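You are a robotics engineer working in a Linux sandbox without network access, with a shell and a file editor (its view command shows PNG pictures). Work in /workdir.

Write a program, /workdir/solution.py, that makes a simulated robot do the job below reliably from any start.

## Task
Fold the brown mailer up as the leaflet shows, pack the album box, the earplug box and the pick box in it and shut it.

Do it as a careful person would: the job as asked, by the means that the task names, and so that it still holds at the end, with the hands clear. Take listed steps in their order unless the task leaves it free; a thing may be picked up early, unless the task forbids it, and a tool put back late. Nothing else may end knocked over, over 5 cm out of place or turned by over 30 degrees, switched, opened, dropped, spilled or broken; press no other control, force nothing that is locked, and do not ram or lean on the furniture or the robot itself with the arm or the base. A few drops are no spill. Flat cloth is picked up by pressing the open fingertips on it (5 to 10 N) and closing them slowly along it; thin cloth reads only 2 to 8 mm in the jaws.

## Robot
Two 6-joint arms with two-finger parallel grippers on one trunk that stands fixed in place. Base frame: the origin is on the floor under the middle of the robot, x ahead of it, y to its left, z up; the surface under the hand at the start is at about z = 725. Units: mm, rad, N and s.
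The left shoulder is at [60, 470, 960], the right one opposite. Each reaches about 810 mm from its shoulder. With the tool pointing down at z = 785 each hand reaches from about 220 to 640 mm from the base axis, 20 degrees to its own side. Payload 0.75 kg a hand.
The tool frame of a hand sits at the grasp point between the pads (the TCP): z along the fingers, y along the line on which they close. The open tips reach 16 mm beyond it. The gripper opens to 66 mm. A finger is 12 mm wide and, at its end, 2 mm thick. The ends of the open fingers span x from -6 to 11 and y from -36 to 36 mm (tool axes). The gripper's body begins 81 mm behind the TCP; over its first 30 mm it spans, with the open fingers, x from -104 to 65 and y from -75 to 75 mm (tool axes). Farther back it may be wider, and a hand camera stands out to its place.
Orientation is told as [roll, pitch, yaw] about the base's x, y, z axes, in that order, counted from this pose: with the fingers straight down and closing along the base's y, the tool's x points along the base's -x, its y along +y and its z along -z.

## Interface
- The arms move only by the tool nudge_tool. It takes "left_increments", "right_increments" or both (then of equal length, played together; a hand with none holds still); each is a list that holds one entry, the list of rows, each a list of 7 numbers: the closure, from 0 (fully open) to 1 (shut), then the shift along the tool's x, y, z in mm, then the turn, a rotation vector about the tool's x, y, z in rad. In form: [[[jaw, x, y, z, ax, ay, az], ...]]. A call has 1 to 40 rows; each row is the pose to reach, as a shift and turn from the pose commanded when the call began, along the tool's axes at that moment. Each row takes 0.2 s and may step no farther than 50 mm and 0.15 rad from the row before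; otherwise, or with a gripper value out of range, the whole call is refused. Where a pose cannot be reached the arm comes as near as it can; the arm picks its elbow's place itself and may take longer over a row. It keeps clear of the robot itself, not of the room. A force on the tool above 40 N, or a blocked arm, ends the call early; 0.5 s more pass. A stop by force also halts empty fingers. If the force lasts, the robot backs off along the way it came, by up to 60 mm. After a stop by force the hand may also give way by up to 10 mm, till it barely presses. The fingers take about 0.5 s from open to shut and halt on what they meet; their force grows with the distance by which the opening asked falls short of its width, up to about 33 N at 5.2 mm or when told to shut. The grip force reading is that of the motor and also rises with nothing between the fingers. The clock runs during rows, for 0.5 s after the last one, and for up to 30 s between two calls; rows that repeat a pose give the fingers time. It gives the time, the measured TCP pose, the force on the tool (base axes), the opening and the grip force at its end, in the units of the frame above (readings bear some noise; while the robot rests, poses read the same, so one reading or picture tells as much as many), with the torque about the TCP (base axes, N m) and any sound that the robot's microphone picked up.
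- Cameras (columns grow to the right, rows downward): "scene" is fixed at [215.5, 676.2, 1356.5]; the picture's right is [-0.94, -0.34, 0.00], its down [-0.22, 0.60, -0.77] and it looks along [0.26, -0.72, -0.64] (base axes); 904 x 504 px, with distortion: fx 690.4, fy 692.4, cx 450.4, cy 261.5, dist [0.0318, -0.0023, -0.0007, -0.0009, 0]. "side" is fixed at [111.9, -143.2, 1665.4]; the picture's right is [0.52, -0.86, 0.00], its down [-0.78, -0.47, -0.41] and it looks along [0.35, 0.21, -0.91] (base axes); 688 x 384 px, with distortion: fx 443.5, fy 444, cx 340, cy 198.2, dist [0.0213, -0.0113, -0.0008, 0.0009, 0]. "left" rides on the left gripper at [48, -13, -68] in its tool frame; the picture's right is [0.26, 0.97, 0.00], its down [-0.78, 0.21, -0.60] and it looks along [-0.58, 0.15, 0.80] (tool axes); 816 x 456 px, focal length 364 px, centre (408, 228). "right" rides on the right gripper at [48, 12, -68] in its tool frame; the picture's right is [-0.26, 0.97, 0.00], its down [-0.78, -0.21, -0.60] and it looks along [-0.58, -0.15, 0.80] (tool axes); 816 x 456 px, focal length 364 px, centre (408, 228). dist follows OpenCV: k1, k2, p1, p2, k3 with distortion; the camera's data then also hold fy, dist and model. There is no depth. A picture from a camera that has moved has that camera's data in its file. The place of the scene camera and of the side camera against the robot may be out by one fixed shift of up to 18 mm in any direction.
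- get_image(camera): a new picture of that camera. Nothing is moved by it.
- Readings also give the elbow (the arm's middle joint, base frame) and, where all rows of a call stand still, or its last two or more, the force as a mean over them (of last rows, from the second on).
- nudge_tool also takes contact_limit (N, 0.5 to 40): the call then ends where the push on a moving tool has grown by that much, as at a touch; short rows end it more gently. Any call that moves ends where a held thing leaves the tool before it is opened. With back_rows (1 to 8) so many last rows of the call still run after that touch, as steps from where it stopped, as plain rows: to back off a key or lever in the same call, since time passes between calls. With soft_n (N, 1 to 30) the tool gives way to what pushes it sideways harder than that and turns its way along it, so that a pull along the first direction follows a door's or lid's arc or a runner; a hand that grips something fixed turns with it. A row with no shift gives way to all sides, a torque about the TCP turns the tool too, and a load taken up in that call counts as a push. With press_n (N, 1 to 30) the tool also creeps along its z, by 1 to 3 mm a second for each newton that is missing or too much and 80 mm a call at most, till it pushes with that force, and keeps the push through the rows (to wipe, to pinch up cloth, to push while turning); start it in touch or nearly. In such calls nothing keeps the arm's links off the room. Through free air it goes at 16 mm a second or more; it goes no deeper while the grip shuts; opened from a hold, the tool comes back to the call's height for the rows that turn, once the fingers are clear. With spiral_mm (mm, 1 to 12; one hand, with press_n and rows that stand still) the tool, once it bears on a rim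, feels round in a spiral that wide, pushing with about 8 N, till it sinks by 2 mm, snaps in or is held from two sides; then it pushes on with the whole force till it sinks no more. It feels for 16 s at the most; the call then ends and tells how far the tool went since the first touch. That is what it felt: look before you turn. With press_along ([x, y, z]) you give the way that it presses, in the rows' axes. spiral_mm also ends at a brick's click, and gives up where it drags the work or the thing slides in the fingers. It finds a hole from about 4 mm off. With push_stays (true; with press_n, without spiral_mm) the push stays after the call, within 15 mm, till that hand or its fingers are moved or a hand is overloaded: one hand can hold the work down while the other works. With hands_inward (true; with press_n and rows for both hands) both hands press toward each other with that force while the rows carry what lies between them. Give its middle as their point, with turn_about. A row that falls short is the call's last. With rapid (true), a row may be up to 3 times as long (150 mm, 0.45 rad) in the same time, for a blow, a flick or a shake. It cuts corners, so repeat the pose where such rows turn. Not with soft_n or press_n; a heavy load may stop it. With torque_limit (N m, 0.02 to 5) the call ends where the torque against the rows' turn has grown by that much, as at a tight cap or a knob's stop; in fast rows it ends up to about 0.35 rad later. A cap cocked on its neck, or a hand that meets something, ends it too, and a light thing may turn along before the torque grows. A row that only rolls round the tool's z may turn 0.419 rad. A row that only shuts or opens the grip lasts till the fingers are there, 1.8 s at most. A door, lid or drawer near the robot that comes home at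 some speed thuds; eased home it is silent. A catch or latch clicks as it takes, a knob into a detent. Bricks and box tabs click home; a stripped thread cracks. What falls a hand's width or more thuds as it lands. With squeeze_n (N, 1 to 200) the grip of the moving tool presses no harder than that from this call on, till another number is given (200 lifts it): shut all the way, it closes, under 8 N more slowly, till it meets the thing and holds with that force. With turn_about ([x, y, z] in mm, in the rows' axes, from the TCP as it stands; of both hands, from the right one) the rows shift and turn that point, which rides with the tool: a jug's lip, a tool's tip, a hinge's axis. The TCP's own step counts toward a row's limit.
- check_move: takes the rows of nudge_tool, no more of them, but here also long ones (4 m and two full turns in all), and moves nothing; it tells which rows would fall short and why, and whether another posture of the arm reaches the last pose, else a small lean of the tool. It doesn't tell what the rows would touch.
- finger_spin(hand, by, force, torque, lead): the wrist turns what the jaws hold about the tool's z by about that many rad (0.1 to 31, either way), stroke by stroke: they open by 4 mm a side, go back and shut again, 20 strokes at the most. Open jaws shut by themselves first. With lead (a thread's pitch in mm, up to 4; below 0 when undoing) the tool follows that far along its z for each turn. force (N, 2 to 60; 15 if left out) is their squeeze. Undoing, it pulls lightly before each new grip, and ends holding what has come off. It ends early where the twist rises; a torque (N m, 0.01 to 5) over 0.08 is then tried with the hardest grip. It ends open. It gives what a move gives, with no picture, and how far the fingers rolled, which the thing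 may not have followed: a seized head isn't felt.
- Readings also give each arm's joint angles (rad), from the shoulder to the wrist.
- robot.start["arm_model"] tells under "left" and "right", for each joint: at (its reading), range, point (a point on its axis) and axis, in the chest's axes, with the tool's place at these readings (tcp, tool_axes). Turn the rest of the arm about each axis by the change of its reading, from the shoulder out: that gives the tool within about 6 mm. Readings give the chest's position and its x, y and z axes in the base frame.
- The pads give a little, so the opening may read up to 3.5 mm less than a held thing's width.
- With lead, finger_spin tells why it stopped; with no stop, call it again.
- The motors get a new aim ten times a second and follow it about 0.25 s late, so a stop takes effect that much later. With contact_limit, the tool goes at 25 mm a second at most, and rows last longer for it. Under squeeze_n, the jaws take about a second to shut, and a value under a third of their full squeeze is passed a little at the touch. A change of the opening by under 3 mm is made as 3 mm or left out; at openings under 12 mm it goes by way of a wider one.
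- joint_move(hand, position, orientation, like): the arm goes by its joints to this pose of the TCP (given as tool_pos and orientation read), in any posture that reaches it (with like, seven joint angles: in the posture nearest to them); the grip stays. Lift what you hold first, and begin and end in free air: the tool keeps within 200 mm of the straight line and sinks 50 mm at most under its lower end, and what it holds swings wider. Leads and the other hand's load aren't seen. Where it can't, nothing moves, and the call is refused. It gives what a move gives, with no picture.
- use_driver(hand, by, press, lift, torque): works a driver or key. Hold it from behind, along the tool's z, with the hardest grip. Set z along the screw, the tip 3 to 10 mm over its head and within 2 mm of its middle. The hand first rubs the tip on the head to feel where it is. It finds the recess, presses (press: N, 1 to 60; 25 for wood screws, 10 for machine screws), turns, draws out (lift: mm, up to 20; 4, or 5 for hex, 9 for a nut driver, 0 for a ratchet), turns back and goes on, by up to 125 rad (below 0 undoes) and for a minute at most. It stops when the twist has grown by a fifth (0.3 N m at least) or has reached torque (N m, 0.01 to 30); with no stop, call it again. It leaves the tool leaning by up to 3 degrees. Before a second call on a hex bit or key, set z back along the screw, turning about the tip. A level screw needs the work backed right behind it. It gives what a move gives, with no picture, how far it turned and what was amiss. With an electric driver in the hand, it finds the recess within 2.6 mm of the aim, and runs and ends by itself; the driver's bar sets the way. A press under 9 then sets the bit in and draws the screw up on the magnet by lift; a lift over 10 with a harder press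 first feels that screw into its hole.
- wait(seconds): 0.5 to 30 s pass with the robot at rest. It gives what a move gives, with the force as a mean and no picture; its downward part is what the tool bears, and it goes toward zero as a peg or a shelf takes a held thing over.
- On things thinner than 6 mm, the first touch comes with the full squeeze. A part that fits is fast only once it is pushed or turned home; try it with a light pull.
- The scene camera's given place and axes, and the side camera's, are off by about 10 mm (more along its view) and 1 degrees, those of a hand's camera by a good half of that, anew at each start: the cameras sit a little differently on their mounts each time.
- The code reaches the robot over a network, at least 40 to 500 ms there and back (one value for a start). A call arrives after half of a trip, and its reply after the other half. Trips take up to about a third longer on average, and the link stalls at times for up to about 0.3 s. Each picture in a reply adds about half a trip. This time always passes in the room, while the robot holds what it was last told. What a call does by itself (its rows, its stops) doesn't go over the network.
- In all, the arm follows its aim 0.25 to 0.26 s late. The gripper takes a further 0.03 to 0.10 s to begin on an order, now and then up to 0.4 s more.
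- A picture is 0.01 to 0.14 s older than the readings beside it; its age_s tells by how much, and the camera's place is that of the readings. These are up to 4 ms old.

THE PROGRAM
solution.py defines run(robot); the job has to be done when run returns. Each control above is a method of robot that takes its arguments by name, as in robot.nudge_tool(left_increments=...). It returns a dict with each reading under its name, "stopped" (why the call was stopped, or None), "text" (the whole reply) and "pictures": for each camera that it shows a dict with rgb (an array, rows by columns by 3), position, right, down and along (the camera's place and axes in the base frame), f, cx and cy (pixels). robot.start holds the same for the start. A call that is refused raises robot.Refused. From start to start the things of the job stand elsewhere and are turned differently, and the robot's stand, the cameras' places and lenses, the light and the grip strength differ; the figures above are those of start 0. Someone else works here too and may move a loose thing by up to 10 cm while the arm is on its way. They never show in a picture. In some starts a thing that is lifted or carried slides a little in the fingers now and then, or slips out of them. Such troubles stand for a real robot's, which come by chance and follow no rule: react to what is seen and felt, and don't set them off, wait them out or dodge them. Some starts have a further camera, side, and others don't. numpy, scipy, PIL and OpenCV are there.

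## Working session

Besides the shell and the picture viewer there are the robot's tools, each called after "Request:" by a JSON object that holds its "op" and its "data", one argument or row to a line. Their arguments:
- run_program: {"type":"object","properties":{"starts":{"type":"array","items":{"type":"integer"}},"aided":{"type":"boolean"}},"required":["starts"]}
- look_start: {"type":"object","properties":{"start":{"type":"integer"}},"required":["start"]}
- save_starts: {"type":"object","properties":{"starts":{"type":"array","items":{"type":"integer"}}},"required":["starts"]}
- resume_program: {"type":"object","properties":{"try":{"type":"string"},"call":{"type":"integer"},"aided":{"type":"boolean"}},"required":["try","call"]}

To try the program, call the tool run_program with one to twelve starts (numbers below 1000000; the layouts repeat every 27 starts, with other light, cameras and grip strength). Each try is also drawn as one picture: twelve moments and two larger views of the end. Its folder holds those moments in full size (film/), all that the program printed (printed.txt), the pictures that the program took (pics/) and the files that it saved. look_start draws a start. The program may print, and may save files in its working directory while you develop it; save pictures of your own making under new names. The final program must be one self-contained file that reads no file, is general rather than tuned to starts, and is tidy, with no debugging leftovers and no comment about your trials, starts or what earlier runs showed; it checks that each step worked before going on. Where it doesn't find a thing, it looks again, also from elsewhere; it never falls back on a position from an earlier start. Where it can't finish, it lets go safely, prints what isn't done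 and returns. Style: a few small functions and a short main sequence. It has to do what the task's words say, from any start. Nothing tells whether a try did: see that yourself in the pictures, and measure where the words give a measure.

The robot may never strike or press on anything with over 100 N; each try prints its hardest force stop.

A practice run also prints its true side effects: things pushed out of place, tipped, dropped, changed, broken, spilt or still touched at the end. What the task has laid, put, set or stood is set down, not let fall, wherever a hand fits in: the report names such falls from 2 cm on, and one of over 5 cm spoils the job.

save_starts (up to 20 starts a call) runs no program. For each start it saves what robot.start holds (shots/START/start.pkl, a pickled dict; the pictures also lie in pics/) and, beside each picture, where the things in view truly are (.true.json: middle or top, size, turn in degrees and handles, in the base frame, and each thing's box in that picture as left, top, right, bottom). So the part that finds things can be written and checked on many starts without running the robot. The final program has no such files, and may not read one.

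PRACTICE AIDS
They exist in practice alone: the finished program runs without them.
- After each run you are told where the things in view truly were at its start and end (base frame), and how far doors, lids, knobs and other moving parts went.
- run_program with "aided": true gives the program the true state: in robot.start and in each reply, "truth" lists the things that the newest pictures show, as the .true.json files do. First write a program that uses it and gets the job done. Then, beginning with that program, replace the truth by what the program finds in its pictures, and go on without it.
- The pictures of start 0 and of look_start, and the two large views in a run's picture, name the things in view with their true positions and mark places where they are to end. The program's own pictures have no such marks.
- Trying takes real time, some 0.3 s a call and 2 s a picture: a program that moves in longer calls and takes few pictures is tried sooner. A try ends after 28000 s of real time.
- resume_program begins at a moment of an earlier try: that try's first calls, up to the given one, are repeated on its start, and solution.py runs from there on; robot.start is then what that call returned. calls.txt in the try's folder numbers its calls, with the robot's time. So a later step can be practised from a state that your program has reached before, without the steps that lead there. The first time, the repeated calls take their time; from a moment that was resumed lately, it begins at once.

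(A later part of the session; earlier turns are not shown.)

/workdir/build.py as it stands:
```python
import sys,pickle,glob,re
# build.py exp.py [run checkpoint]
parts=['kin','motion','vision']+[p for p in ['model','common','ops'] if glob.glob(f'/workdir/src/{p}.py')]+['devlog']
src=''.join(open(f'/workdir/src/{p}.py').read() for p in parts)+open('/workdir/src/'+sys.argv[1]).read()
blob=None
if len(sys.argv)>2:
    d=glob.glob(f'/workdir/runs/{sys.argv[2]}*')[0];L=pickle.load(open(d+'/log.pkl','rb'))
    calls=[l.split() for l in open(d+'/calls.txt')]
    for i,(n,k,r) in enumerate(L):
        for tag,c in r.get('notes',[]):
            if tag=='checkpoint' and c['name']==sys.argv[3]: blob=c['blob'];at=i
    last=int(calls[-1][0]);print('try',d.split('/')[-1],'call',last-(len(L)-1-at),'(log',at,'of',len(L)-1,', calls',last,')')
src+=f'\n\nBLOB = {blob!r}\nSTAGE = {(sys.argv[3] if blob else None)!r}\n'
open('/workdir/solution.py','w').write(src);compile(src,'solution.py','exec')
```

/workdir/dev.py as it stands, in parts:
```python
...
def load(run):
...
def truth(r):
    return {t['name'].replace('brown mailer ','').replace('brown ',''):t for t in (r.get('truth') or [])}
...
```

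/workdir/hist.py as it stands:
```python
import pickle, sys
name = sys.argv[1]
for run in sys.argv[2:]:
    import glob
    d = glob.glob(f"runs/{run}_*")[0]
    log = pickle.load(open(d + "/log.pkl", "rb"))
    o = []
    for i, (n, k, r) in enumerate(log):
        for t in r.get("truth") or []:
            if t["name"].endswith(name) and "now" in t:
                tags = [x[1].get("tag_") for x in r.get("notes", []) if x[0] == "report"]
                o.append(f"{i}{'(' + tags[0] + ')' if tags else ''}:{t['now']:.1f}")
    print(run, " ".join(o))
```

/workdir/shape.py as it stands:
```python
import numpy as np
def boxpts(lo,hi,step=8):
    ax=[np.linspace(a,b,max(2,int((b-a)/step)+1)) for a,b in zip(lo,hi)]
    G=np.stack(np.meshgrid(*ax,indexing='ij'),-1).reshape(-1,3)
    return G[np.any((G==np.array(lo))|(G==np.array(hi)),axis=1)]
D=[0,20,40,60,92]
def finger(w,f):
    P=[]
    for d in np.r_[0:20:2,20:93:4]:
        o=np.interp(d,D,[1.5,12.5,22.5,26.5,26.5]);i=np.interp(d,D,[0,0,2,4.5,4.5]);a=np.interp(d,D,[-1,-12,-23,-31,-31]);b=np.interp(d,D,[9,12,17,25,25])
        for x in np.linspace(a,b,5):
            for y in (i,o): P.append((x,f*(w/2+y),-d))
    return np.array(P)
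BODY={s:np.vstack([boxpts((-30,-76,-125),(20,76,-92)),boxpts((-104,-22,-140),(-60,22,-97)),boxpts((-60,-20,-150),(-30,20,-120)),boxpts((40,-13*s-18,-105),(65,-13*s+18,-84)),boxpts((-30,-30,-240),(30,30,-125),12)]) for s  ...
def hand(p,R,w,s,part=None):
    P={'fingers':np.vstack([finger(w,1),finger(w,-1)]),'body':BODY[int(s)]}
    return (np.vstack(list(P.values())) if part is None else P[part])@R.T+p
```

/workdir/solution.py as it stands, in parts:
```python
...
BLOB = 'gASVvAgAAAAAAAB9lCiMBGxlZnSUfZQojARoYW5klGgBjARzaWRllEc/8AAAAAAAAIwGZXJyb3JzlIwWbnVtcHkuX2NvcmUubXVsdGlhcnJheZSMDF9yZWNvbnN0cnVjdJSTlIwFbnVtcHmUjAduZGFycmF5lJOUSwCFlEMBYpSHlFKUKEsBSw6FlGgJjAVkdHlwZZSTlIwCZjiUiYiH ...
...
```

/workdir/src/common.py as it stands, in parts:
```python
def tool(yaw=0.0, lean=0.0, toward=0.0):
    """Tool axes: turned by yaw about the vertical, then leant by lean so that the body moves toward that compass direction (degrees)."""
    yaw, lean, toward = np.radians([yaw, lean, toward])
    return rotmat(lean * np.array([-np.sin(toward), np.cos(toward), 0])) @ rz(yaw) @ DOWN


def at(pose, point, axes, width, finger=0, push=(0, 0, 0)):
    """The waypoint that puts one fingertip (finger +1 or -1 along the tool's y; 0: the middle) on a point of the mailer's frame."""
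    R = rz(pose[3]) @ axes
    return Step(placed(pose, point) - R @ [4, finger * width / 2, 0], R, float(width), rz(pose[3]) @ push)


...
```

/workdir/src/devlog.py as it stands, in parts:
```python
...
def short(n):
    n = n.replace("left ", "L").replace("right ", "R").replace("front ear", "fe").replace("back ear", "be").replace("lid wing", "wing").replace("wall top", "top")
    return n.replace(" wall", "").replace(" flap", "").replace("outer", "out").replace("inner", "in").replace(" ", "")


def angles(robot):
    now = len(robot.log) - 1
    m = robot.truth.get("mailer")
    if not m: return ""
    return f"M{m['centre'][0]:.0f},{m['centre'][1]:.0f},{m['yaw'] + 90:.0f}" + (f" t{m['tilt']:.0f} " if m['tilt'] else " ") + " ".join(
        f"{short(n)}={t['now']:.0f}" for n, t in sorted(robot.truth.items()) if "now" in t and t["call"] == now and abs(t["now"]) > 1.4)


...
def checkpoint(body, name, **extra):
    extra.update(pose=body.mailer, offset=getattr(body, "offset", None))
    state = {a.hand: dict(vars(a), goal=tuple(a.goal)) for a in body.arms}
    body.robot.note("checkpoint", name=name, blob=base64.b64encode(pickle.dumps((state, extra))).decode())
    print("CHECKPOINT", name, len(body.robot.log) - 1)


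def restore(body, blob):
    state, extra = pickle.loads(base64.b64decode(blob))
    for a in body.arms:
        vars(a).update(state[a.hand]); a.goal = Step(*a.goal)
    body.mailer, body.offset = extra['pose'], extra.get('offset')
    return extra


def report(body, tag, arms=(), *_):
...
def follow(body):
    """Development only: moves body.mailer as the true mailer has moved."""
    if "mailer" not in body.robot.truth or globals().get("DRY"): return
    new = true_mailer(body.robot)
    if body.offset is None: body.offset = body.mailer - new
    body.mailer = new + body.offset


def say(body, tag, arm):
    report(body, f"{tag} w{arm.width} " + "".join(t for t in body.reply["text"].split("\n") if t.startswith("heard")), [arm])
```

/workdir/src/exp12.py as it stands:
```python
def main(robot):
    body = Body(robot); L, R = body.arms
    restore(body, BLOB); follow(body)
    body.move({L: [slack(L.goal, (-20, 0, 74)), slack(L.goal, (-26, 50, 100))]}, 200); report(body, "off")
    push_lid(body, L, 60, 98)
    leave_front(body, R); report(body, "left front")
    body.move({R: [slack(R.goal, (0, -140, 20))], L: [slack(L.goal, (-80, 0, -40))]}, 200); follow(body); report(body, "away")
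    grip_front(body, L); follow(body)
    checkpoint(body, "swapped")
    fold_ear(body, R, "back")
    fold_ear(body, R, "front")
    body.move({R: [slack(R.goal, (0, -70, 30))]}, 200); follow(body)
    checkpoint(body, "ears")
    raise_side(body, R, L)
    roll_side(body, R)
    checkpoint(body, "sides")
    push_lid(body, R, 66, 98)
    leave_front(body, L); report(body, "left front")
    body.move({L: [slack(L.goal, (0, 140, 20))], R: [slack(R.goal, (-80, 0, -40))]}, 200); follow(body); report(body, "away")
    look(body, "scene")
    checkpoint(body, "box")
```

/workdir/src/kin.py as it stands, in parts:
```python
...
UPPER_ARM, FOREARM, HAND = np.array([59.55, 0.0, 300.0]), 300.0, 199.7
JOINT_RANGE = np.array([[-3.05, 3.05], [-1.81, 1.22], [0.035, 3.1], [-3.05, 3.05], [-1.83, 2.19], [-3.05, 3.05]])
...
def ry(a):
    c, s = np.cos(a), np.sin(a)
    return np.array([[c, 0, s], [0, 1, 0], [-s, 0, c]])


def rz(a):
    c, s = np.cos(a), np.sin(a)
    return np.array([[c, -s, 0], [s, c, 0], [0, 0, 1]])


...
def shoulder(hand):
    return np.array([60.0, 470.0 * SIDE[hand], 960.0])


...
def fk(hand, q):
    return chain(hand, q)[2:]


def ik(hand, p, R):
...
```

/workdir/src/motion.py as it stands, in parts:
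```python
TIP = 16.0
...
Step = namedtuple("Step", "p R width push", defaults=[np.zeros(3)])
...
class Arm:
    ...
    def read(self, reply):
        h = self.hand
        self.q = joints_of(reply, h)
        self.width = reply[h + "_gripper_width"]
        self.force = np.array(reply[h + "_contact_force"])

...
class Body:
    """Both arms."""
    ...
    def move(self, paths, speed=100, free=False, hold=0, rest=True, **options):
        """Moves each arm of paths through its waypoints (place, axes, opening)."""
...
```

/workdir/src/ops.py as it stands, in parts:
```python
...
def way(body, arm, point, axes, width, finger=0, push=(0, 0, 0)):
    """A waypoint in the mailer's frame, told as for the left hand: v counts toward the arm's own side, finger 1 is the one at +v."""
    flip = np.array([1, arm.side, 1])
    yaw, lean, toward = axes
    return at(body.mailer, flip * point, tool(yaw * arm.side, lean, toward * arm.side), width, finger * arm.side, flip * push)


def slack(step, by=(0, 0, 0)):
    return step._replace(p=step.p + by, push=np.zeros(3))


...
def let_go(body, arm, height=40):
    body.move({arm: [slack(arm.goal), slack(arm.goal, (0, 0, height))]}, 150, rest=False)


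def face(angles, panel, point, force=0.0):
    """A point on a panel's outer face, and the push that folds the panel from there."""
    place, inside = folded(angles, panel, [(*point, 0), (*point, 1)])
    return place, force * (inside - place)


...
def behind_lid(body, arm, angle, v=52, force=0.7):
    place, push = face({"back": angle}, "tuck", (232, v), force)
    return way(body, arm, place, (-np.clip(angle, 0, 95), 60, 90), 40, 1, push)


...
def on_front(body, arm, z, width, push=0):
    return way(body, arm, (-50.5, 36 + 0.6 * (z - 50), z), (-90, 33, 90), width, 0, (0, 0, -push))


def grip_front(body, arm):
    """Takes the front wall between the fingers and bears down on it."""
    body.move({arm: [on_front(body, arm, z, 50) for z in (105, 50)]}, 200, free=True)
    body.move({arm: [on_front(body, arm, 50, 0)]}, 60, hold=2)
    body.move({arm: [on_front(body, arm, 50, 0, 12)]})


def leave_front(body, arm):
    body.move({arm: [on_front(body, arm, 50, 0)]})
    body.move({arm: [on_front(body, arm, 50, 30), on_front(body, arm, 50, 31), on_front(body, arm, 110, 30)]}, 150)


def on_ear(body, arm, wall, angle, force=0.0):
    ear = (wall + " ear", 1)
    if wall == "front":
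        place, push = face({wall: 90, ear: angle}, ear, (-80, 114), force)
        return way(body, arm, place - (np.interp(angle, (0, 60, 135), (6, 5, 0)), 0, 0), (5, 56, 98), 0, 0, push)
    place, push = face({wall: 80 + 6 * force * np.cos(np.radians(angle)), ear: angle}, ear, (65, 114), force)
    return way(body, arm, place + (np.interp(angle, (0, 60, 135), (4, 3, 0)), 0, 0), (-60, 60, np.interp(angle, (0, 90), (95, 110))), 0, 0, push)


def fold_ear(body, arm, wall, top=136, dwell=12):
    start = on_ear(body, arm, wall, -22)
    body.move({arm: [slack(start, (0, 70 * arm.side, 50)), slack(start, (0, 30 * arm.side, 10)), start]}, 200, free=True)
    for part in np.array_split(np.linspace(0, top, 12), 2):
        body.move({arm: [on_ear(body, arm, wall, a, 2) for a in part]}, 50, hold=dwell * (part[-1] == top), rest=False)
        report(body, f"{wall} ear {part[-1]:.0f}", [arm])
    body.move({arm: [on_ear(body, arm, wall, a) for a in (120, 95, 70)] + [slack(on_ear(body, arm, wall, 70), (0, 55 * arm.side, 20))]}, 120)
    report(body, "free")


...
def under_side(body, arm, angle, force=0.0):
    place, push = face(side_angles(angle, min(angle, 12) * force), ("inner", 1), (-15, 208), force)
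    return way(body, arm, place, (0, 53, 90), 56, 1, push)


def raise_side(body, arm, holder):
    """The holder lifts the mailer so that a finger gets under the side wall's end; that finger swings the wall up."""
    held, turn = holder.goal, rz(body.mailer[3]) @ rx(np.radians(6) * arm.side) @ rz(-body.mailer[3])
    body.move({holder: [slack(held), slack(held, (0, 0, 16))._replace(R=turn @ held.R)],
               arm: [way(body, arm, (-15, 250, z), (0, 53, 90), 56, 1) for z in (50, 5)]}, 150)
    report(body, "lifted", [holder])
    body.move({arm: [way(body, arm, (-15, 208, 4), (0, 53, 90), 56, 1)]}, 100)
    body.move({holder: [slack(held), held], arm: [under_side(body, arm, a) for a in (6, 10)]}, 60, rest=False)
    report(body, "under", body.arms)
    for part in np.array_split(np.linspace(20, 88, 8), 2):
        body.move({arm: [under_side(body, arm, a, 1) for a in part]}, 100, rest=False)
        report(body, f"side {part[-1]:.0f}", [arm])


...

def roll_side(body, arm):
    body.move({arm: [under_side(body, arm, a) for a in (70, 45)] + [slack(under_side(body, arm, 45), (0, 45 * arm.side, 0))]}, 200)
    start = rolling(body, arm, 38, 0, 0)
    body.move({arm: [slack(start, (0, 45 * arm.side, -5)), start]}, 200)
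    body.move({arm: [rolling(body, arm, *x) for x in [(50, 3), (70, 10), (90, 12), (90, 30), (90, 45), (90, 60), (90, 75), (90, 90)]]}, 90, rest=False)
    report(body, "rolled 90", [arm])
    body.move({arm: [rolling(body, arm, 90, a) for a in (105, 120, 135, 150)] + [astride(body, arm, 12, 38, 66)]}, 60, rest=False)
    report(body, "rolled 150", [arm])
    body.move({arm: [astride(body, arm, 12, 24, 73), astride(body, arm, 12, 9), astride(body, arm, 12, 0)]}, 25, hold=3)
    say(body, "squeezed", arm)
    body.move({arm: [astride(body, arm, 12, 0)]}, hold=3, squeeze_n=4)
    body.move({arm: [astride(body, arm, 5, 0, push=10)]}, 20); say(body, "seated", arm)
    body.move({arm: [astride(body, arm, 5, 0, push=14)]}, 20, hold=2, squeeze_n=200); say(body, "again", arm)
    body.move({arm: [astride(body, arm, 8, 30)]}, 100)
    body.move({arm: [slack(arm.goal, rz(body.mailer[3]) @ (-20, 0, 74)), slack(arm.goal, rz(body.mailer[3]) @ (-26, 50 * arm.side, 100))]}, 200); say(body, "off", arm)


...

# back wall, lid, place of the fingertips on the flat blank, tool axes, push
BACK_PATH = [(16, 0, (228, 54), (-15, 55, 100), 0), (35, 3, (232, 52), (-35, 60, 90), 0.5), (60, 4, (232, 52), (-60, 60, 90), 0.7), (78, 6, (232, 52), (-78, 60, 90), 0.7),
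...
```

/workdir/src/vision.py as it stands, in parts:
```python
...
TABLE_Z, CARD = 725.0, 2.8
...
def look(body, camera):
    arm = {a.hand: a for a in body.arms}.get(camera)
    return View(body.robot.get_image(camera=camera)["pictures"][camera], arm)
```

```bash
cd /workdir && python3 - <<'EOF'
s=open('src/ops.py').read()
s=s[:s.index('# back wall, lid, place of the fingertips')]
s+='''# back wall, lid, v of the fingertips on the lid, tool axes, push
BACK_PATH = [(58, 0, 62, (0, 60, 54), 0), (75, 0, 62, (0, 60, 50), 1), (100, 0, 50, (0, 55, 42), 2), (120, 0, 30, (0, 45, 35), 2),
             (135, 0, 20, (0, 35, 30), 3), (144, 0, 20, (0, 30, 30), 4.5), (152, -13, 20, (0, 28, 30), 7)]


def on_back(body, arm, back, lid, v, axes, force):
    place, push = face({"back": back, "lid": lid}, "lid", (131, v), force)
    return way(body, arm, place, axes, 0, 0, push)


def fold_back(body, arm):
    out = rz(body.mailer[3]) @ (0, arm.side, 0)
    first = behind_lid(body, arm, 19, 52, 0)
    body.move({arm: [slack(first, 120 * out + (-60, 0, 50)), slack(first, 50 * out), first]}, 200, free=True)
    body.move({arm: [behind_lid(body, arm, a) for a in np.linspace(20, 142, 9)]}, 130, hold=10, rest=False); report(body, "tuck", [arm])
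    back = [behind_lid(body, arm, a, force=0) for a in np.linspace(142, 78, 6)]
    body.move({arm: back + [slack(back[-1], 95 * out)]}, 200); report(body, "free")
    path = [on_back(body, arm, *x) for x in BACK_PATH]
    body.move({arm: [slack(path[0], 100 * out + (0, 0, 25)), slack(path[0], 40 * out), path[0]]}, 200); report(body, "behind", [arm])
    body.move({arm: path[1:4]}, 80, rest=False); report(body, "120", [arm])
    body.move({arm: path[4:6]}, 60, rest=False); report(body, "144", [arm])
    body.move({arm: path[6:]}, 50, hold=15, rest=False); report(body, "152", [arm])
    back = [slack(step) for step in path[:0:-1]]
    body.move({arm: back + [slack(back[-1], 100 * out + (0, 0, 25))]}, 150); report(body, "free")
'''
open('src/ops.py','w').write(s)
EOF
cat > src/exp13.py <<'EOF'


def main(robot):
    body = Body(robot); L, R = body.arms
    restore(body, BLOB); follow(body)
    fold_back(body, R)
    look(body, "scene")
    checkpoint(body, "walls")
    body.move({R: [slack(on_front(body, R, 105, 50), (0, -120, 0))]}, 200); follow(body)
    grip_front(body, R); say(body, "gripped", R)
    let_go(body, L); follow(body)
    checkpoint(body, "gripped")
    fold_ear(body, L, "back")
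    fold_ear(body, L, "front")
    look(body, "scene")
    checkpoint(body, "ears")
EOF
python3 build.py exp13.py 029 held && python3 dry.py; cat > path_clear.py <<'EOF'
EOF
```

```text
try 029_start21 call 141 (log 12 of 32 , calls 161 )

time 82 calls 21
!! right j1 1:4 4:4 5:5
!! left body-table 14:10 15:11
```

Request:
{"op": "resume_program", "data": {
  "try": "029_start21",
  "call": 141,
  "aided": true
}}

```text
start 21: the program ran to its end; ended at 474 s after 23 calls; force stops 0; side effects: mailer front is still touched; picture: runs/030_start21/film.png
truly, at the start (base frame, mm): brown mailer middle [347.0, 9.0, 726.0], turned -91.0 degrees; album box middle [275.0, 307.0, 733.0], turned 87.0 degrees; brown mailer inside top [351.0, 9.0, 728.0], turned -91.0 degrees; earplug box middle [574.0, -264.0, 733.0], turned 62.0 degrees; pick box middle [545.0, 206.0, 733.0], turned 86.0 degrees; brown mailer right outer wall middle [345.0, -110.0, 726.0], turned to -0.0 degrees (shut 90.0, open 0.0); brown mailer right wall top middle [344.0, -149.0, 726.0], turned to -0.0 degrees (shut 90.0, open 0.0); brown mailer right front ear middle [262.0, -90.0, 726.0], turned to -0.0 degrees (shut 90.0, open 0.0); brown mailer right back ear middle [428.0, -94.0, 726.0], turned to 0.0 degrees (shut 90.0, open 0.0); brown mailer right inner wall middle [343.0, -187.0, 726.0], turned to -0.0 degrees (shut 90.0, open 0.0); brown mailer front wall middle [263.0, 11.0, 726.0], turned to 0.0 degrees (shut 90.0, open 0.0); brown mailer back wall middle [432.0, 7.0, 726.0], turned to -0.0 degrees (shut 90.0, open 0.0); brown mailer right lid wing middle [511.0, -93.0, 726.0], turned to 0.0 degrees (shut 90.0, open 0.0); brown mailer left inner wall middle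 [352.0, 205.0, 726.0], turned to -0.0 degrees (shut 90.0, open 0.0); brown mailer lid middle [515.0, 5.0, 726.0], turned to -0.0 degrees (shut 90.0, open 0.0); brown mailer left wall top middle [351.0, 167.0, 726.0], turned to -0.0 degrees (shut 90.0, open 0.0)
truly, at the end (base frame, mm): brown mailer middle [365.0, 1.0, 727.0], turned -93.0 degrees; album box middle [275.0, 307.0, 733.0], turned 87.0 degrees; brown mailer inside top [369.0, 1.0, 728.0], turned -93.0 degrees; earplug box middle [574.0, -264.0, 733.0], turned 62.0 degrees; pick box middle [545.0, 206.0, 733.0], turned 86.0 degrees; brown mailer front wall middle [316.0, 4.0, 762.0], turned to 89.8 degrees (shut 90.0, open 0.0); brown mailer left wall top middle [373.0, 159.0, 727.0], turned to 3.9 degrees (shut 90.0, open 0.0); brown mailer right front ear middle [308.0, -97.0, 760.0], turned to -10.3 degrees (shut 90.0, open 0.0); brown mailer left inner wall middle [374.0, 197.0, 729.0], turned to -0.3 degrees (shut 90.0, open 0.0); brown mailer left outer wall middle [371.0, 120.0, 727.0], turned to 0.0 degrees (shut 90.0, open 0.0); brown mailer left front ear middle [342.0, 84.0, 761.0], turned to 86.2 degrees (shut 90.0, open 0.0); brown mailer left back ear middle [411.0, 83.0, 766.0], turned to 80.1 degrees (shut 90.0, open 0.0); brown mailer right outer wall middle [360.0, -117.0, 727.0], turned to 0.2 degrees (shut 90.0, open 0.0); brown mailer back wall middle [428.0, -1.0, 760.0], turned to 67.8 degrees (shut 90.0, open 0.0); brown mailer right back ear middle [424.0, -103.0, 757.0], turned to -4.9 degrees (shut 90.0, open 0.0); brown mailer left lid wing middle [458.0, 95.0, 837.0], turned to -0.4 degrees (shut 90.0, open 0.0)
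truly, parts that move: brown mailer right outer wall turns from 90 (shut) to 0 (open) degrees: -0 at the start, -0.1 to 0.6 on the way, 0.2 at the end; brown mailer right wall top turns from 90 (shut) to 0 (open) degrees: -0 at the start, -0 to 1 on the way, 0.9 at the end; brown mailer right front ear turns from 90 (shut) to 0 (open) degrees: -0 at the start, -10.4 to -0 on the way, -10.3 at the end; brown mailer right back ear turns from 90 (shut) to 0 (open) degrees: 0 at the start, -17.8 to 0.1 on the way, -4.9 at the end; brown mailer right inner wall turns from 90 (shut) to 0 (open) degrees: -0 at the start, -0.1 to 0.1 on the way, 0.1 at the end; brown mailer front wall turns from 90 (shut) to 0 (open) degrees: 0 at the start, 0 to 89.9 on the way, 89.8 at the end; brown mailer back wall turns from 90 (shut) to 0 (open) degrees: -0 at the start, -0 to 144.5 on the way, 67.8 at the end; brown mailer right lid wing turns from 90 (shut) to 0 (open) degrees: 0 at the start, 0 to 0.1 on the way, 0 at the end
2 tuck: r(-116,-53,113) e(-2,-1,-1) | M368,2,-2 front=85 Lbe=2 Lfe=-4 Lout=-2 Ltop=4 lid=17 Rfe=-10
3 free: | M368,2,-2 back=70 front=85 Lbe=13 Lfe=-4 Ltop=4
4 behind: r(93,-62,70) e(-0,-0,-1) | M368,2,-2 back=70 Lbe=13 Lfe=-4 Ltop=4 lid=8
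5 120: r(9,-30,76) e(0,0,3) | M368,2,-2 t2 back=119 front=85 Lbe=13 Lfe=-4 Lout=-6 Ltop=5 lid=8
6 144: r(-16,-21,53) e(1,-1,3) | M368,2,-2 back=140 front=82 Lbe=-7 Lfe=-4 Ltop=4 lid=13 Rbe=-7
7 152: r(-20,-21,49) e(1,-1,6) | M367,2,-2 back=144 front=72 Lbe=-20 Lfe=-4 Ltop=4 lid=10 Rbe=-18
8 free: | M367,2,-2 Lbe=-3 Lfe=-4 Ltop=4 Rbe=-5
CHECKPOINT walls 9
13 gripped w2.1 : r(-51,-35,50) e(-0,1,0) | M366,2,-3 back=84 front=90 Lbe=-3 Lfe=-4 Ltop=4 lid=7 Rbe=-5 Rfe=-10
CHECKPOINT gripped 14
16 back ear 62: l(21,95,21) e(-3,-2,1) | M365,2,-2 back=88 front=90 Lbe=75 Lfe=-4 Ltop=4 lid=7 Rfe=-10
17 back ear 136: l(31,56,26) e(0,-1,2) | M365,2,-2 back=68 front=90 Lbe=144 Lfe=-4 Ltop=4 lid=7 Rbe=-5 Rfe=-10
18 free: | M365,2,-2 back=68 front=90 Lbe=80 Lfe=-4 Ltop=4 Rbe=-5 Rfe=-10
20 front ear 62: l(-25,97,33) e(-1,-0,1) | M366,2,-3 back=68 front=90 Lbe=80 Lfe=68 Ltop=4 Rbe=-5 Rfe=-10
21 front ear 136: l(-29,53,32) e(-4,-4,-0) | M365,1,-3 back=68 front=90 Lbe=80 Lfe=153 Ltop=4 Rbe=-5 Rfe=-10
22 free: | M365,1,-3 back=68 front=90 Lbe=80 Lfe=86 Ltop=4 Rbe=-5 Rfe=-10
CHECKPOINT ears 23
```

```bash
cd /workdir && cat > d2.py <<'EOF'
from dev import *
for s in range(27):
    T={}
    for f in glob.glob(f'shots/{s}/pics/*.true.json'):
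        j=json.load(open(f)); j=j if isinstance(j,list) else j.get('things',j)
        for t in j: T[t['name']]=t
    m=T['brown mailer']; o=f"{s:2d} M({m['centre'][0]:.0f},{m['centre'][1]:.0f},{m['yaw']+90:.0f})"
    for n in ('album','earplug','pick'):
        t=T.get(n+' box')
        if not t: o+=' --'; continue
        c=np.array(t['centre']); h='left' if c[1]>0 else 'right'; d=(c-shoulder(h))[:2]
        o+=f" {n[0]}({c[0]:.0f},{c[1]:.0f},{t['yaw']:.0f}|{np.linalg.norm(d):.0f})"
    print(o)
print(T['album box'])
EOF
python3 d2.py
```

```text
 0 M(312,42,7) a(481,295,-93|456) e(467,-282,-159|448) p(587,217,-177|585)
 1 M(243,2,-25) a(514,132,-80|566) e(521,-287,-21|496) p(403,146,-35|472)
 2 M(293,12,16) a(250,302,164|254) e(442,-245,31|443) p(465,276,-103|449)
 3 M(326,16,-9) a(671,254,-18|648) e(404,-344,-138|366) p(592,175,-176|608)
 4 M(315,23,-14) a(482,296,154|456) e(451,-234,-67|457) p(528,191,-15|545)
 5 M(234,-48,-12) a(438,131,-124|508) e(520,-291,40|494) p(547,210,19|552)
 6 M(258,11,-14) a(429,307,13|403) e(367,-262,-153|371) p(529,148,62|569)
 7 M(265,54,-10) a(383,299,147|365) e(361,-208,-88|399) p(536,358,-96|489)
 8 M(309,-12,15) a(432,266,36|424) e(506,-230,-75|506) p(622,274,20|595)
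 9 M(279,-80,-30) a(241,156,113|362) e(436,-361,-36|391) p(514,124,-37|571)
10 M(272,-11,1) a(497,229,68|499) e(408,-244,-63|415) p(388,264,67|387)
11 M(362,-7,34) a(466,290,-95|444) e(597,-161,3|620) p(663,268,-50|636)
12 M(279,-118,7) a(374,161,-38|441) e(487,-287,-139|465) p(494,123,-74|556)
13 M(345,139,-6) a(508,368,180|459) e(464,-128,-99|529) p(613,303,106|578)
14 M(326,-16,-1) a(294,266,0|310) e(417,-294,87|398) p(431,268,-171|422)
15 M(346,27,31) a(385,282,-138|375) e(555,-245,52|544) p(558,311,97|523)
16 M(340,93,-15) a(327,356,5|290) e(473,-208,-33|489) p(498,308,-103|467)
17 M(342,-4,-25) a(549,107,143|609) e(322,-308,-155|308) p(516,249,1|507)
18 M(270,165,-30) a(513,287,134|489) e(456,-138,172|517) p(451,414,158|395)
19 M(319,53,-11) a(266,335,117|246) e(577,-120,-7|624) p(515,278,67|494)
20 M(350,4,-23) a(485,286,143|463) e(388,-256,32|392) p(617,286,99|587)
21 M(347,9,-1) a(275,307,87|270) e(574,-264,62|554) p(545,206,86|552)
22 M(244,59,24) a(347,314,10|327) e(512,-115,37|575) p(581,259,0|562)
23 M(305,31,16) a(365,315,-32|342) e(660,-288,11|627) p(475,279,113|457)
24 M(274,159,8) a(344,426,25|287) e(398,-88,139|510) p(457,394,153|404)
25 M(315,-16,16) a(410,265,-78|406) e(543,-232,87|538) p(567,231,-43|561)
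26 M(319,-8,2) a(429,226,101|442) e(519,-240,37|513) p(536,250,-73|524)
{'name': 'album box', 'centre': [429.0, 226.0, 733.0], 'size': [95.0, 50.0, 16.0], 'yaw': 101.0, 'tilt': 0, 'foot_top_z': [725.0, 741.0], 'box': [314, 108, 412, 168]}
```

```bash
cd /workdir && cat >> src/ops.py <<'EOF'


def stand_back(body, arm):
    """Pushes the back wall upright again."""
    out = rz(body.mailer[3]) @ (0, arm.side, 0)
    path = [on_back(body, arm, back, 4, 62, (0, 60, toward), force) for back, toward, force in ((58, 54, 0), (75, 50, 1), (92, 46, 1.5))]
    body.move({arm: [slack(path[0], 110 * out + (-40, 0, 10)), slack(path[0], 100 * out + (0, 0, 25)), slack(path[0], 40 * out), path[0]]}, 200)
    body.move({arm: path[1:]}, 80, hold=3, rest=False); report(body, "stood", [arm])
    body.move({arm: [slack(path[1]), slack(path[1], 100 * out + (0, 0, 25))]}, 150); report(body, "free")


def joints(arm, step):
    return ik(arm.hand, step.p - TIP * step.R[:, 2], step.R)


def travel(body, goals, speed=250):
    """Takes hands through free air to these waypoints, by their joints."""
    paths = {}
    for arm, goal in goals.items():
        poses = [fk(arm.hand, q) for q in np.linspace(joints(arm, arm.goal), joints(arm, goal), 13)[1:]]
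        paths[arm] = [Step(p + TIP * R[:, 2], R, goal.width) for p, R in poses]
    body.move(paths, speed, free=True)


def ease(arm, step):
    """How far (roughly in degrees) a pose is from the arm's limits and from a straight wrist."""
    q = joints(arm, step)
    spare = UPPER_ARM @ UPPER_ARM
    reach = np.sqrt(spare) + FOREARM - np.linalg.norm(step.p - (TIP + HAND) * step.R[:, 2] - shoulder(arm.hand))
    return min(reach, np.degrees(min(q[4] - 0.1, *(q - JOINT_RANGE[:, 0]), *(JOINT_RANGE[:, 1] - q))))


BOXES = {"earplug": (80, 48, 16), "pick": (70, 45, 16), "album": (95, 50, 16)}
GRIP_HEIGHT = 5.0


def grasp_for(arm, pose, leans):
    """The easiest waypoint with the open fingers astride of a box, and the hand's lean along the box."""
    options = [(at(pose + [0, 0, 0, turn], (0, 0, GRIP_HEIGHT), tool(0, lean, 180), 66), lean) for lean in leans for turn in (0, np.pi)]
    return max(options, key=lambda o: min(ease(arm, o[0]), ease(arm, slack(o[0], (0, 0, 100))), 25))


def take(body, arm, name, pose):
    grasp, lean = grasp_for(arm, pose, (0, 20) if name == "album" else (25,))
    travel(body, {arm: slack(grasp, (0, 0, 110))})
    body.move({arm: [slack(grasp, (0, 0, 25)), grasp]}, 150, free=True)
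    body.move({arm: [grasp._replace(width=0.0)]}, 200, hold=3, squeeze_n=15); say(body, "took", arm)
    body.move({arm: [slack(arm.goal, (0, 0, 125))]}, 150)
    return lean


def put_in(body, arm, name, lean, level):
    """Sets the held box down in the tray, on so many others."""
    height = CARD + 16 * level + GRIP_HEIGHT
    if name == "album":
        R = ry(np.radians(-19)) @ tool(-90 * arm.side, lean, 90 * arm.side)
        spot, along = np.array([5, 0, height + 8.5]), -ry(np.radians(-19))[:, 2]
    else:
        R, spot, along = tool(0, lean, 180), np.array([3, 0, height]), np.array([0, 0, -1])
    path = [at(body.mailer, spot - d * along, R, 0) for d in (125 - spot[2], 20, 0)]
    travel(body, {arm: slack(path[0], (-20, 100 * arm.side, 10))})
    body.move({arm: path[:1]}, 150, free=True)
    body.move({arm: path[1:2]}, 100); report(body, "in", [arm])
    body.move({arm: path[2:]}, 40); report(body, "down", [arm])
    width = BOXES[name][1] + 10
    body.move({arm: [path[2]._replace(width=width)]}, hold=2)
    body.move({arm: [step._replace(width=width) for step in path[::-1]] + [slack(path[0], (-20, 100 * arm.side, 10))._replace(width=width)]}, 120); report(body, "out", [arm])
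EOF
cat >> src/devlog.py <<'EOF'


def true_box(body, name):
    t = body.robot.truth.get(name + " box") or {"centre": {"album": (275, 307), "earplug": (574, -264), "pick": (545, 206)}[name], "yaw": 80}
    return np.array([*t["centre"][:2], TABLE_Z, np.radians(t["yaw"])])
EOF
cat > src/exp14.py <<'EOF'


def swap(body, old, new):
    leave_front(body, old)
    body.move({old: [slack(old.goal, (0, 140 * old.side, 20))], new: [slack(on_front(body, new, 105, 50), (0, 140 * new.side, 20))]}, 200); follow(body)
    grip_front(body, new); follow(body); report(body, "swapped")


def main(robot):
    body = Body(robot); L, R = body.arms
    restore(body, BLOB); follow(body)
    body.move({L: [slack(L.goal, (0, 70, 30))]}, 200)
    swap(body, R, L)
    fold_ear(body, R, "front")
    fold_ear(body, R, "back")
    stand_back(body, R)
    body.move({R: [slack(R.goal, (-100, -100, 10))]}, 200); follow(body)
    checkpoint(body, "ears")
    raise_side(body, R, L)
    roll_side(body, R)
    checkpoint(body, "right")
    swap(body, L, R)
    body.move({L: [slack(L.goal, (0, 60, 0))]}, 200)
    raise_side(body, L, R)
    roll_side(body, L)
    leave_front(body, R)
    body.move({R: [slack(R.goal, (0, -140, 20))]}, 200); follow(body); report(body, "tray")
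    look(body, "scene")
    checkpoint(body, "tray")
EOF
python3 build.py exp14.py 030 ears && python3 dry.py
```

```text
try 030_start21 call 164 (log 23 of 23 , calls 164 )

time 177 calls 59
!! right body-table 12:7 13:8 14:10 15:12
!! hands 28:25 34:12 50:29 56:17
```

```bash
cd /workdir && sed -i 's/ear, (65, 114), force)/ear, (73, 114), force)/' src/ops.py && sed -i 's/(0, 140 \* new.side, 20)/(0, 170 * new.side, 20)/; s/(0, 140 \* old.side, 20)/(0, 170 * old.side, 20)/' src/exp14.py && python3 build.py exp14.py 030 ears && python3 dry.py
```

```text
try 030_start21 call 164 (log 23 of 23 , calls 164 )

time 177 calls 59
!! hands 28:25 34:12 50:29 56:17
```

Request:
{"op": "resume_program", "data": {
  "try": "030_start21",
  "call": 164,
  "aided": true
}}

```text
start 21: the program ran to its end; ended at 658 s after 60 calls; force stops 0; side effects: none; picture: runs/031_start21/film.png
truly, at the start (base frame, mm): brown mailer middle [347.0, 9.0, 726.0], turned -91.0 degrees; album box middle [275.0, 307.0, 733.0], turned 87.0 degrees; brown mailer inside top [351.0, 9.0, 728.0], turned -91.0 degrees; earplug box middle [574.0, -264.0, 733.0], turned 62.0 degrees; pick box middle [545.0, 206.0, 733.0], turned 86.0 degrees; brown mailer right outer wall middle [345.0, -110.0, 726.0], turned to -0.0 degrees (shut 90.0, open 0.0); brown mailer right wall top middle [344.0, -149.0, 726.0], turned to -0.0 degrees (shut 90.0, open 0.0); brown mailer right front ear middle [262.0, -90.0, 726.0], turned to -0.0 degrees (shut 90.0, open 0.0); brown mailer right back ear middle [428.0, -94.0, 726.0], turned to 0.0 degrees (shut 90.0, open 0.0); brown mailer right inner wall middle [343.0, -187.0, 726.0], turned to -0.0 degrees (shut 90.0, open 0.0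); brown mailer front wall middle [263.0, 11.0, 726.0], turned to 0.0 degrees (shut 90.0, open 0.0); brown mailer back wall middle [432.0, 7.0, 726.0], turned to -0.0 degrees (shut 90.0, open 0.0); brown mailer right lid wing middle [511.0, -93.0, 726.0], turned to 0.0 degrees (shut 90.0, open 0.0); brown mailer left inner wall middle [352.0, 205.0, 726.0], turned to -0.0 degrees (shut 90.0, open 0.0); brown mailer lid middle [515.0, 5.0, 726.0], turned to -0.0 degrees (shut 90.0, open 0.0); brown mailer left wall top middle [351.0, 167.0, 726.0], turned to -0.0 degrees (shut 90.0, open 0.0)
truly, at the end (base frame, mm): brown mailer middle [360.0, -1.0, 726.0], turned -93.0 degrees; album box middle [275.0, 307.0, 733.0], turned 87.0 degrees; brown mailer inside top [364.0, -1.0, 728.0], turned -93.0 degrees; earplug box middle [574.0, -264.0, 733.0], turned 62.0 degrees; pick box middle [545.0, 206.0, 733.0], turned 86.0 degrees; brown mailer left wall top middle [365.0, 79.0, 798.0], turned to 75.9 degrees (shut 90.0, open 0.0); brown mailer left outer wall middle [365.0, 82.0, 762.0], turned to 89.7 degrees (shut 90.0, open 0.0); brown mailer left front ear middle [338.0, 80.0, 760.0], turned to 89.4 degrees (shut 90.0, open 0.0); brown mailer left inner wall middle [365.0, 75.0, 765.0], turned to 103.4 degrees (shut 90.0, open 0.0); brown mailer left lid wing middle [446.0, 92.0, 840.0], turned to -0.3 degrees (shut 90.0, open 0.0); brown mailer left back ear middle [403.0, 77.0, 765.0], turned to 89.4 degrees (shut 90.0, open 0.0); brown mailer front wall middle [311.0, 2.0, 762.0], turned to 90.1 degrees (shut 90.0, open 0.0); brown mailer right wall top middle [355.0, -81.0, 798.0], turned to 77.1 degrees (shut 90.0, open 0.0); brown mailer lid middle [440.0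, -6.0, 841.0], turned to 5.4 degrees (shut 90.0, open 0.0); brown mailer right lid wing middle [434.0, -104.0, 840.0], turned to 0.0 degrees (shut 90.0, open 0.0); brown mailer back wall middle [419.0, -5.0, 761.0], turned to 72.7 degrees (shut 90.0, open 0.0)
truly, parts that move: brown mailer right outer wall turns from 90 (shut) to 0 (open) degrees: -0 at the start, -0 to 90 on the way, 89.7 at the end; brown mailer right wall top turns from 90 (shut) to 0 (open) degrees: -0 at the start, -0 to 88.1 on the way, 77.1 at the end; brown mailer right front ear turns from 90 (shut) to 0 (open) degrees: -0 at the start, -10.4 to 154.4 on the way, 89.4 at the end; brown mailer right back ear turns from 90 (shut) to 0 (open) degrees: 0 at the start, -17.8 to 135.9 on the way, 89.4 at the end; brown mailer right inner wall turns from 90 (shut) to 0 (open) degrees: -0 at the start, -0.1 to 109.7 on the way, 102.1 at the end; brown mailer front wall turns from 90 (shut) to 0 (open) degrees: 0 at the start, 0 to 92.5 on the way, 90.1 at the end; brown mailer back wall turns from 90 (shut) to 0 (open) degrees: -0 at the start, -0 to 144.5 on the way, 72.7 at the end; brown mailer right lid wing turns from 90 (shut) to 0 (open) degrees: 0 at the start, 0 to 0.1 on the way, 0 at the end

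23 side 49: r(-17,-139,124) e(-2,1,-0) | M364,1,-3 back=79 front=91 Lbe=80 Lfe=86 Rbe=77 Rfe=87 Rin=6 Rout=49 Rtop=7
24 side 88: r(-18,-61,146) e(-3,0,-2) | M364,1,-3 back=76 front=91 Lbe=80 Lfe=86 lid=5 Rfe=89 Rin=6 Rout=87 Rtop=7
27 rolled 90: r(-9,-66,66) e(-1,0,-1) | M364,0,-3 back=74 front=91 Lbe=80 Lfe=86 Rbe=89 Rfe=89 Rin=12 Rout=89 Rtop=79
28 rolled 150: r(0,-66,13) e(0,-0,1) | M364,0,-3 back=74 front=91 Lbe=80 Lfe=86 Rbe=89 Rfe=89 Rin=69 Rout=89 Rtop=88
29 squeezed w8.1 : r(2,-80,12) e(2,0,-0) | M365,0,-3 back=73 front=91 Lbe=80 Lfe=86 Rbe=90 Rfe=90 Rin=110 Rout=90 Rtop=70
31 seated w9.2 : r(1,-80,4) e(1,0,-1) | M364,0,-3 back=73 front=91 Lbe=80 Lfe=86 Rbe=89 Rfe=90 Rin=102 Rout=90 Rtop=78
32 again w8.2 : r(1,-80,4) e(1,0,-1) | M364,0,-3 back=73 front=91 Lbe=80 Lfe=86 Rbe=90 Rfe=90 Rin=102 Rout=90 Rtop=78
34 off w29.0 : r(-26,-129,107) e(0,1,-1) | M364,-1,-3 back=73 front=91 Lbe=80 Lfe=86 Rbe=89 Rfe=89 Rin=101 Rout=90 Rtop=78
CHECKPOINT right 34
40 swapped: | M362,-1,-3 back=73 front=90 Lbe=80 Lfe=86 lid=5 Rbe=89 Rfe=89 Rin=102 Rout=90 Rtop=78
42 lifted: r(-50,-35,65) e(-1,-0,-1) | M361,5,-4 t8 back=73 front=85 Lfe=86 Ltop=4 Rbe=89 Rfe=89 Rin=102 Rout=90 Rtop=77
44 under: l(-16,190,45) e(-1,1,1) r(-50,-34,50) e(-0,1,-0) | M361,1,-4 back=73 front=90 Lfe=86 Lin=4 Lout=9 Ltop=7 Rbe=89 Rfe=89 Rin=102 Rout=90 Rtop=77
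45 side 49: l(-16,139,125) e(-1,-1,1) | M361,1,-4 back=73 front=90 Lin=6 Lout=50 Ltop=9 Rbe=89 Rfe=89 Rin=102 Rout=90 Rtop=77
46 side 88: l(-17,61,147) e(-2,-0,-1) | M361,1,-4 back=73 front=90 Lin=6 Lout=89 Ltop=9 Rbe=89 Rfe=89 Rin=102 Rout=90 Rtop=77
49 rolled 90: l(-9,66,66) e(-1,-1,-1) | M361,1,-4 front=90 Lbe=89 Lfe=90 Lin=12 Lout=90 Ltop=78 Rfe=89 Rin=102 Rout=90 Rtop=77
50 rolled 150: l(1,70,12) e(1,4,0) | M362,1,-4 back=73 front=90 Lbe=90 Lfe=90 Lin=65 Lout=90 Ltop=90 Rfe=89 Rin=102 Rout=90 Rtop=77
51 squeezed w8.7 : l(4,83,12) e(4,3,-0) | M363,0,-4 front=90 Lbe=90 Lfe=90 Lin=110 Lout=90 Ltop=70 Rbe=89 Rfe=89 Rin=102 Rout=90 Rtop=77
53 seated w8.7 : l(4,84,5) e(4,4,-0) | M362,1,-4 front=90 Lbe=90 Lfe=90 Lin=105 Lout=90 Ltop=75 Rbe=89 Rfe=89 Rin=102 Rout=90 Rtop=77
54 again w8.3 : l(4,84,3) e(4,4,-2) | M362,1,-4 front=90 Lbe=90 Lfe=90 Lin=104 Lout=90 Ltop=76 Rbe=89 Rfe=89 Rin=102 Rout=90 Rtop=77
56 off w29.4 : l(-26,126,109) e(-0,-4,1) | M362,1,-4 front=90 Lfe=89 Lin=103 Lout=90 Ltop=76 Rbe=89 Rfe=89 Rin=102 Rout=90 Rtop=77
59 tray: | M360,-1,-3 back=73 front=90 Lbe=89 Lfe=89 Lin=103 Lout=90 Ltop=76 lid=5 Rtop=77
CHECKPOINT tray 60
```

```bash
cd /workdir && head -24 runs/031_start21/printed.txt | cut -c1-150; python3 hist.py "back wall" 031 | cut -c1-700; grep -c click runs/031_start21/printed.txt; python3 - <<'EOF'
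import pickle
L=pickle.load(open('/workdir/runs/031_start21/log.pkl','rb'))
for i,(n,k,r) in enumerate(L):
    for t in r.get('text','').split('\n'):
        if 'heard' in t: print(i,t)
EOF
```

```text
7 swapped: | M363,1,-3 back=69 front=90 Lbe=80 Lfe=86 Ltop=4 lid=7 Rfe=-10
9 front ear 62: r(-28,-95,33) e(-3,2,1) | M363,1,-3 back=69 front=90 Lbe=80 Lfe=86 Rbe=-5 Rfe=64
10 front ear 136: r(-28,-53,34) e(-4,4,2) | M363,1,-3 back=69 front=90 Lbe=80 Lfe=86 Rbe=-5 Rfe=154
11 free: | M363,1,-3 back=69 front=90 Lbe=80 Lfe=86 Rbe=-5 Rfe=87
13 back ear 62: r(21,-94,29) e(-3,3,1) | M363,1,-3 t1 back=89 front=91 Lbe=80 Lfe=86 Rbe=69 Rfe=87
14 back ear 136: r(33,-55,33) e(-0,2,1) | M363,1,-3 back=65 front=90 Lbe=80 Lfe=86 lid=7 Rbe=136 Rfe=87
15 free: | M363,1,-3 back=65 front=90 Lbe=80 Lfe=86 Rbe=76 Rfe=87
17 stood: r(46,-62,85) e(-1,0,2) | M362,0,-3 t2 back=93 front=92 Lbe=80 Lfe=86 lid=5 Rbe=76 Rfe=87
18 free: | M363,0,-3 back=84 front=90 Lbe=80 Lfe=86 lid=5 Rbe=76 Rfe=87
CHECKPOINT ears 19
20 lifted: l(-50,35,66) e(-1,-1,1) | M362,-6,-3 t8 back=82 front=86 Lbe=80 Lfe=86 Lout=3 lid=5 Rfe=87
22 under: l(-48,37,49) e(1,0,-1) r(-17,-189,44) e(-2,1,-0) | M364,1,-3 back=80 front=91 Lbe=80 Lfe=86 lid=5 Rbe=76 Rfe=87 Rin=4 Rout=9 Rtop=5
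23 side 49: r(-17,-139,124) e(-2,1,-0) | M364,1,-3 back=79 front=91 Lbe=80 Lfe=86 Rbe=77 Rfe=87 Rin=6 Rout=49 Rtop=7
24 side 88: r(-18,-61,146) e(-3,0,-2) | M364,1,-3 back=76 front=91 Lbe=80 Lfe=86 lid=5 Rfe=89 Rin=6 Rout=87 Rtop=7
27 rolled 90: r(-9,-66,66) e(-1,0,-1) | M364,0,-3 back=74 front=91 Lbe=80 Lfe=86 Rbe=89 Rfe=89 Rin=12 Rout=89 Rtop=79
28 rolled 150: r(0,-66,13) e(0,-0,1) | M364,0,-3 back=74 front=91 Lbe=80 Lfe=86 Rbe=89 Rfe=89 Rin=69 Rout=89 Rtop=88
29 squeezed w8.1 : r(2,-80,12) e(2,0,-0) | M365,0,-3 back=73 front=91 Lbe=80 Lfe=86 Rbe=90 Rfe=90 Rin=110 Rout=90 Rtop=70
31 seated w9.2 : r(1,-80,4) e(1,0,-1) | M364,0,-3 back=73 front=91 Lbe=80 Lfe=86 Rbe=89 Rfe=90 Rin=102 Rout=90 Rtop=78
32 again w8.2 : r(1,-80,4) e(1,0,-1) | M364,0,-3 back=73 front=91 Lbe=80 Lfe=86 Rbe=90 Rfe=90 Rin=102 Rout=90 Rtop=78
34 off w29.0 : r(-26,-129,107) e(0,1,-1) | M364,-1,-3 back=73 front=91 Lbe=80 Lfe=86 Rbe=89 Rfe=89 Rin=101 Rout=90 Rtop=78
CHECKPOINT right 34
40 swapped: | M362,-1,-3 back=73 front=90 Lbe=80 Lfe=86 lid=5 Rbe=89 Rfe=89 Rin=102 Rout=90 Rtop=78
42 lifted: r(-50,-35,65) e(-1,-0,-1) | M361,5,-4 t8 back=73 front=85 Lfe=86 Ltop=4 Rbe=89 Rfe=89 Rin=102 Rout=90 Rtop=77
44 under: l(-16,190,45) e(-1,1,1) r(-50,-34,50) e(-0,1,-0) | M361,1,-4 back=73 front=90 Lfe=86 Lin=4 Lout=9 Ltop=7 Rbe=89 Rfe=89 Rin=102 Rout=90 Rtop=
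031 0:67.8 1:67.8 2:68.2 5:68.2 6:69.0 7(swapped):69.0 8:69.0 9(front ear 62):69.0 10(front ear 136):69.0 11(free):69.0 12:69.3 13(back ear 62):88.9 14(back ear 136):65.4 15(free):65.4 16:65.4 17(stood):92.9 18(free):84.3 19:84.3 20(lifted):81.8 21:81.8 22(under):80.2 23(side 49):79.3 24(side 88):76.4 25:76.4 26:76.4 27(rolled 90):74.2 28(rolled 150):73.6 29(squeezed w8.1 ):73.2 30:73.2 31(seated w9.2 ):73.2 32(again w8.2 ):73.2 33:73.2 34(off w29.0 ):73.2 35:73.2 38:73.2 39:73.3 40(swapped):73.3 41:73.3 42(lifted):73.3 43:73.3 44(under):73.4 45(side 49):73.4 46(side 88):73.4 47:73.4 48:73.4 50(rolled 150):72.8 55:72.7 59(tray):72.7 60:72.7
0
```

```bash
cd /workdir && python3 - <<'EOF'
s=open('src/ops.py').read()
s=s.replace('''def fold_ear(body, arm, wall, top=136, dwell=12):
''','''def fold_ear(body, arm, wall, dwell=12):
    top = 136 if wall == "front" else 146
''')
s=s.replace('{wall: 80 + 6 * force * np.cos(np.radians(angle)), ear: angle}','{wall: 78 + 6.5 * force * np.cos(np.radians(angle)), ear: angle}')
s=s.replace('''def roll_side(body, arm):
    body.move({arm: [under_side(body, arm, a) for a in (70, 45)] + [slack(under_side(body, arm, 45), (0, 45 * arm.side, 0))]}, 200)
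''','''def roll_side(body, arm):
''')
s=s.replace('''        report(body, f"side {part[-1]:.0f}", [arm])
''','''    body.move({arm: [under_side(body, arm, a) for a in (70, 45)] + [slack(under_side(body, arm, 45), (0, 55 * arm.side, 0))]}, 200)
    report(body, "side")
''')
s=s.replace('''        report(body, f"{wall} ear {part[-1]:.0f}", [arm])
''','''    report(body, f"{wall} ear", [arm])
''')
s=s.replace('''    body.move({arm: [slack(path[0], 110 * out + (-40, 0, 10)), slack(path[0], 100 * out + (0, 0, 25)), slack(path[0], 40 * out), path[0]]}, 200)
''','''    aside = [slack(path[0], 185 * out + (-45, 0, 25)), slack(path[0], 120 * out + (0, 0, 25))]
    body.move({arm: aside + [slack(path[0], 40 * out), path[0]]}, 200)
''').replace('''    body.move({arm: path[1:]}, 80, hold=3, rest=False); report(body, "stood", [arm])
    body.move({arm: [slack(path[1]), slack(path[1], 100 * out + (0, 0, 25))]}, 150); report(body, "free")
''','''    body.move({arm: path[1:]}, 80, hold=10, rest=False); report(body, "stood", [arm])
    body.move({arm: [slack(path[1]), slack(path[0], 30 * out), *aside[::-1]]}, 150); report(body, "free")
''')
s=s.replace('''    report(body, "lifted", [holder])
''','').replace('''    report(body, "under", body.arms)
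''','')
open('src/ops.py','w').write(s)
s=open('src/exp14.py').read()
s=s.replace('''    body.move({L: [slack(L.goal, (0, 70, 30))]}, 200)
    swap''','''    fold_ear(body, L, "front")
    fold_ear(body, L, "back")
    body.move({L: [slack(L.goal, (0, 70, 30))]}, 200)
    swap''').replace('''    stand_back(body, R)
    body.move({R: [slack(R.goal, (-100, -100, 10))]}, 200); follow(body)
    checkpoint(body, "ears")
    raise_side(body, R, L)
''','''    body.move({R: [slack(R.goal, (0, -70, 30))]}, 200); follow(body)
    checkpoint(body, "ears")
    raise_side(body, R, L)
    stand_back(body, R)
    checkpoint(body, "raised")
''')
open('src/exp14.py','w').write(s)
s=open('src/devlog.py').read()
s=s.replace('''abs(t["now"]) > 1.4)''','''abs(t["now"]) > 1.4 and not (short(n)[1:] in ("fe", "be", "out") and abs(t["now"] - 89.6) < 0.7))''')
open('src/devlog.py','w').write(s)
EOF
python3 build.py exp14.py 030 gripped && python3 dry.py
```

```text
try 030_start21 call 155 (log 14 of 23 , calls 164 )

time 209 calls 67
!! hands 36:25 42:12 58:29 64:17
```

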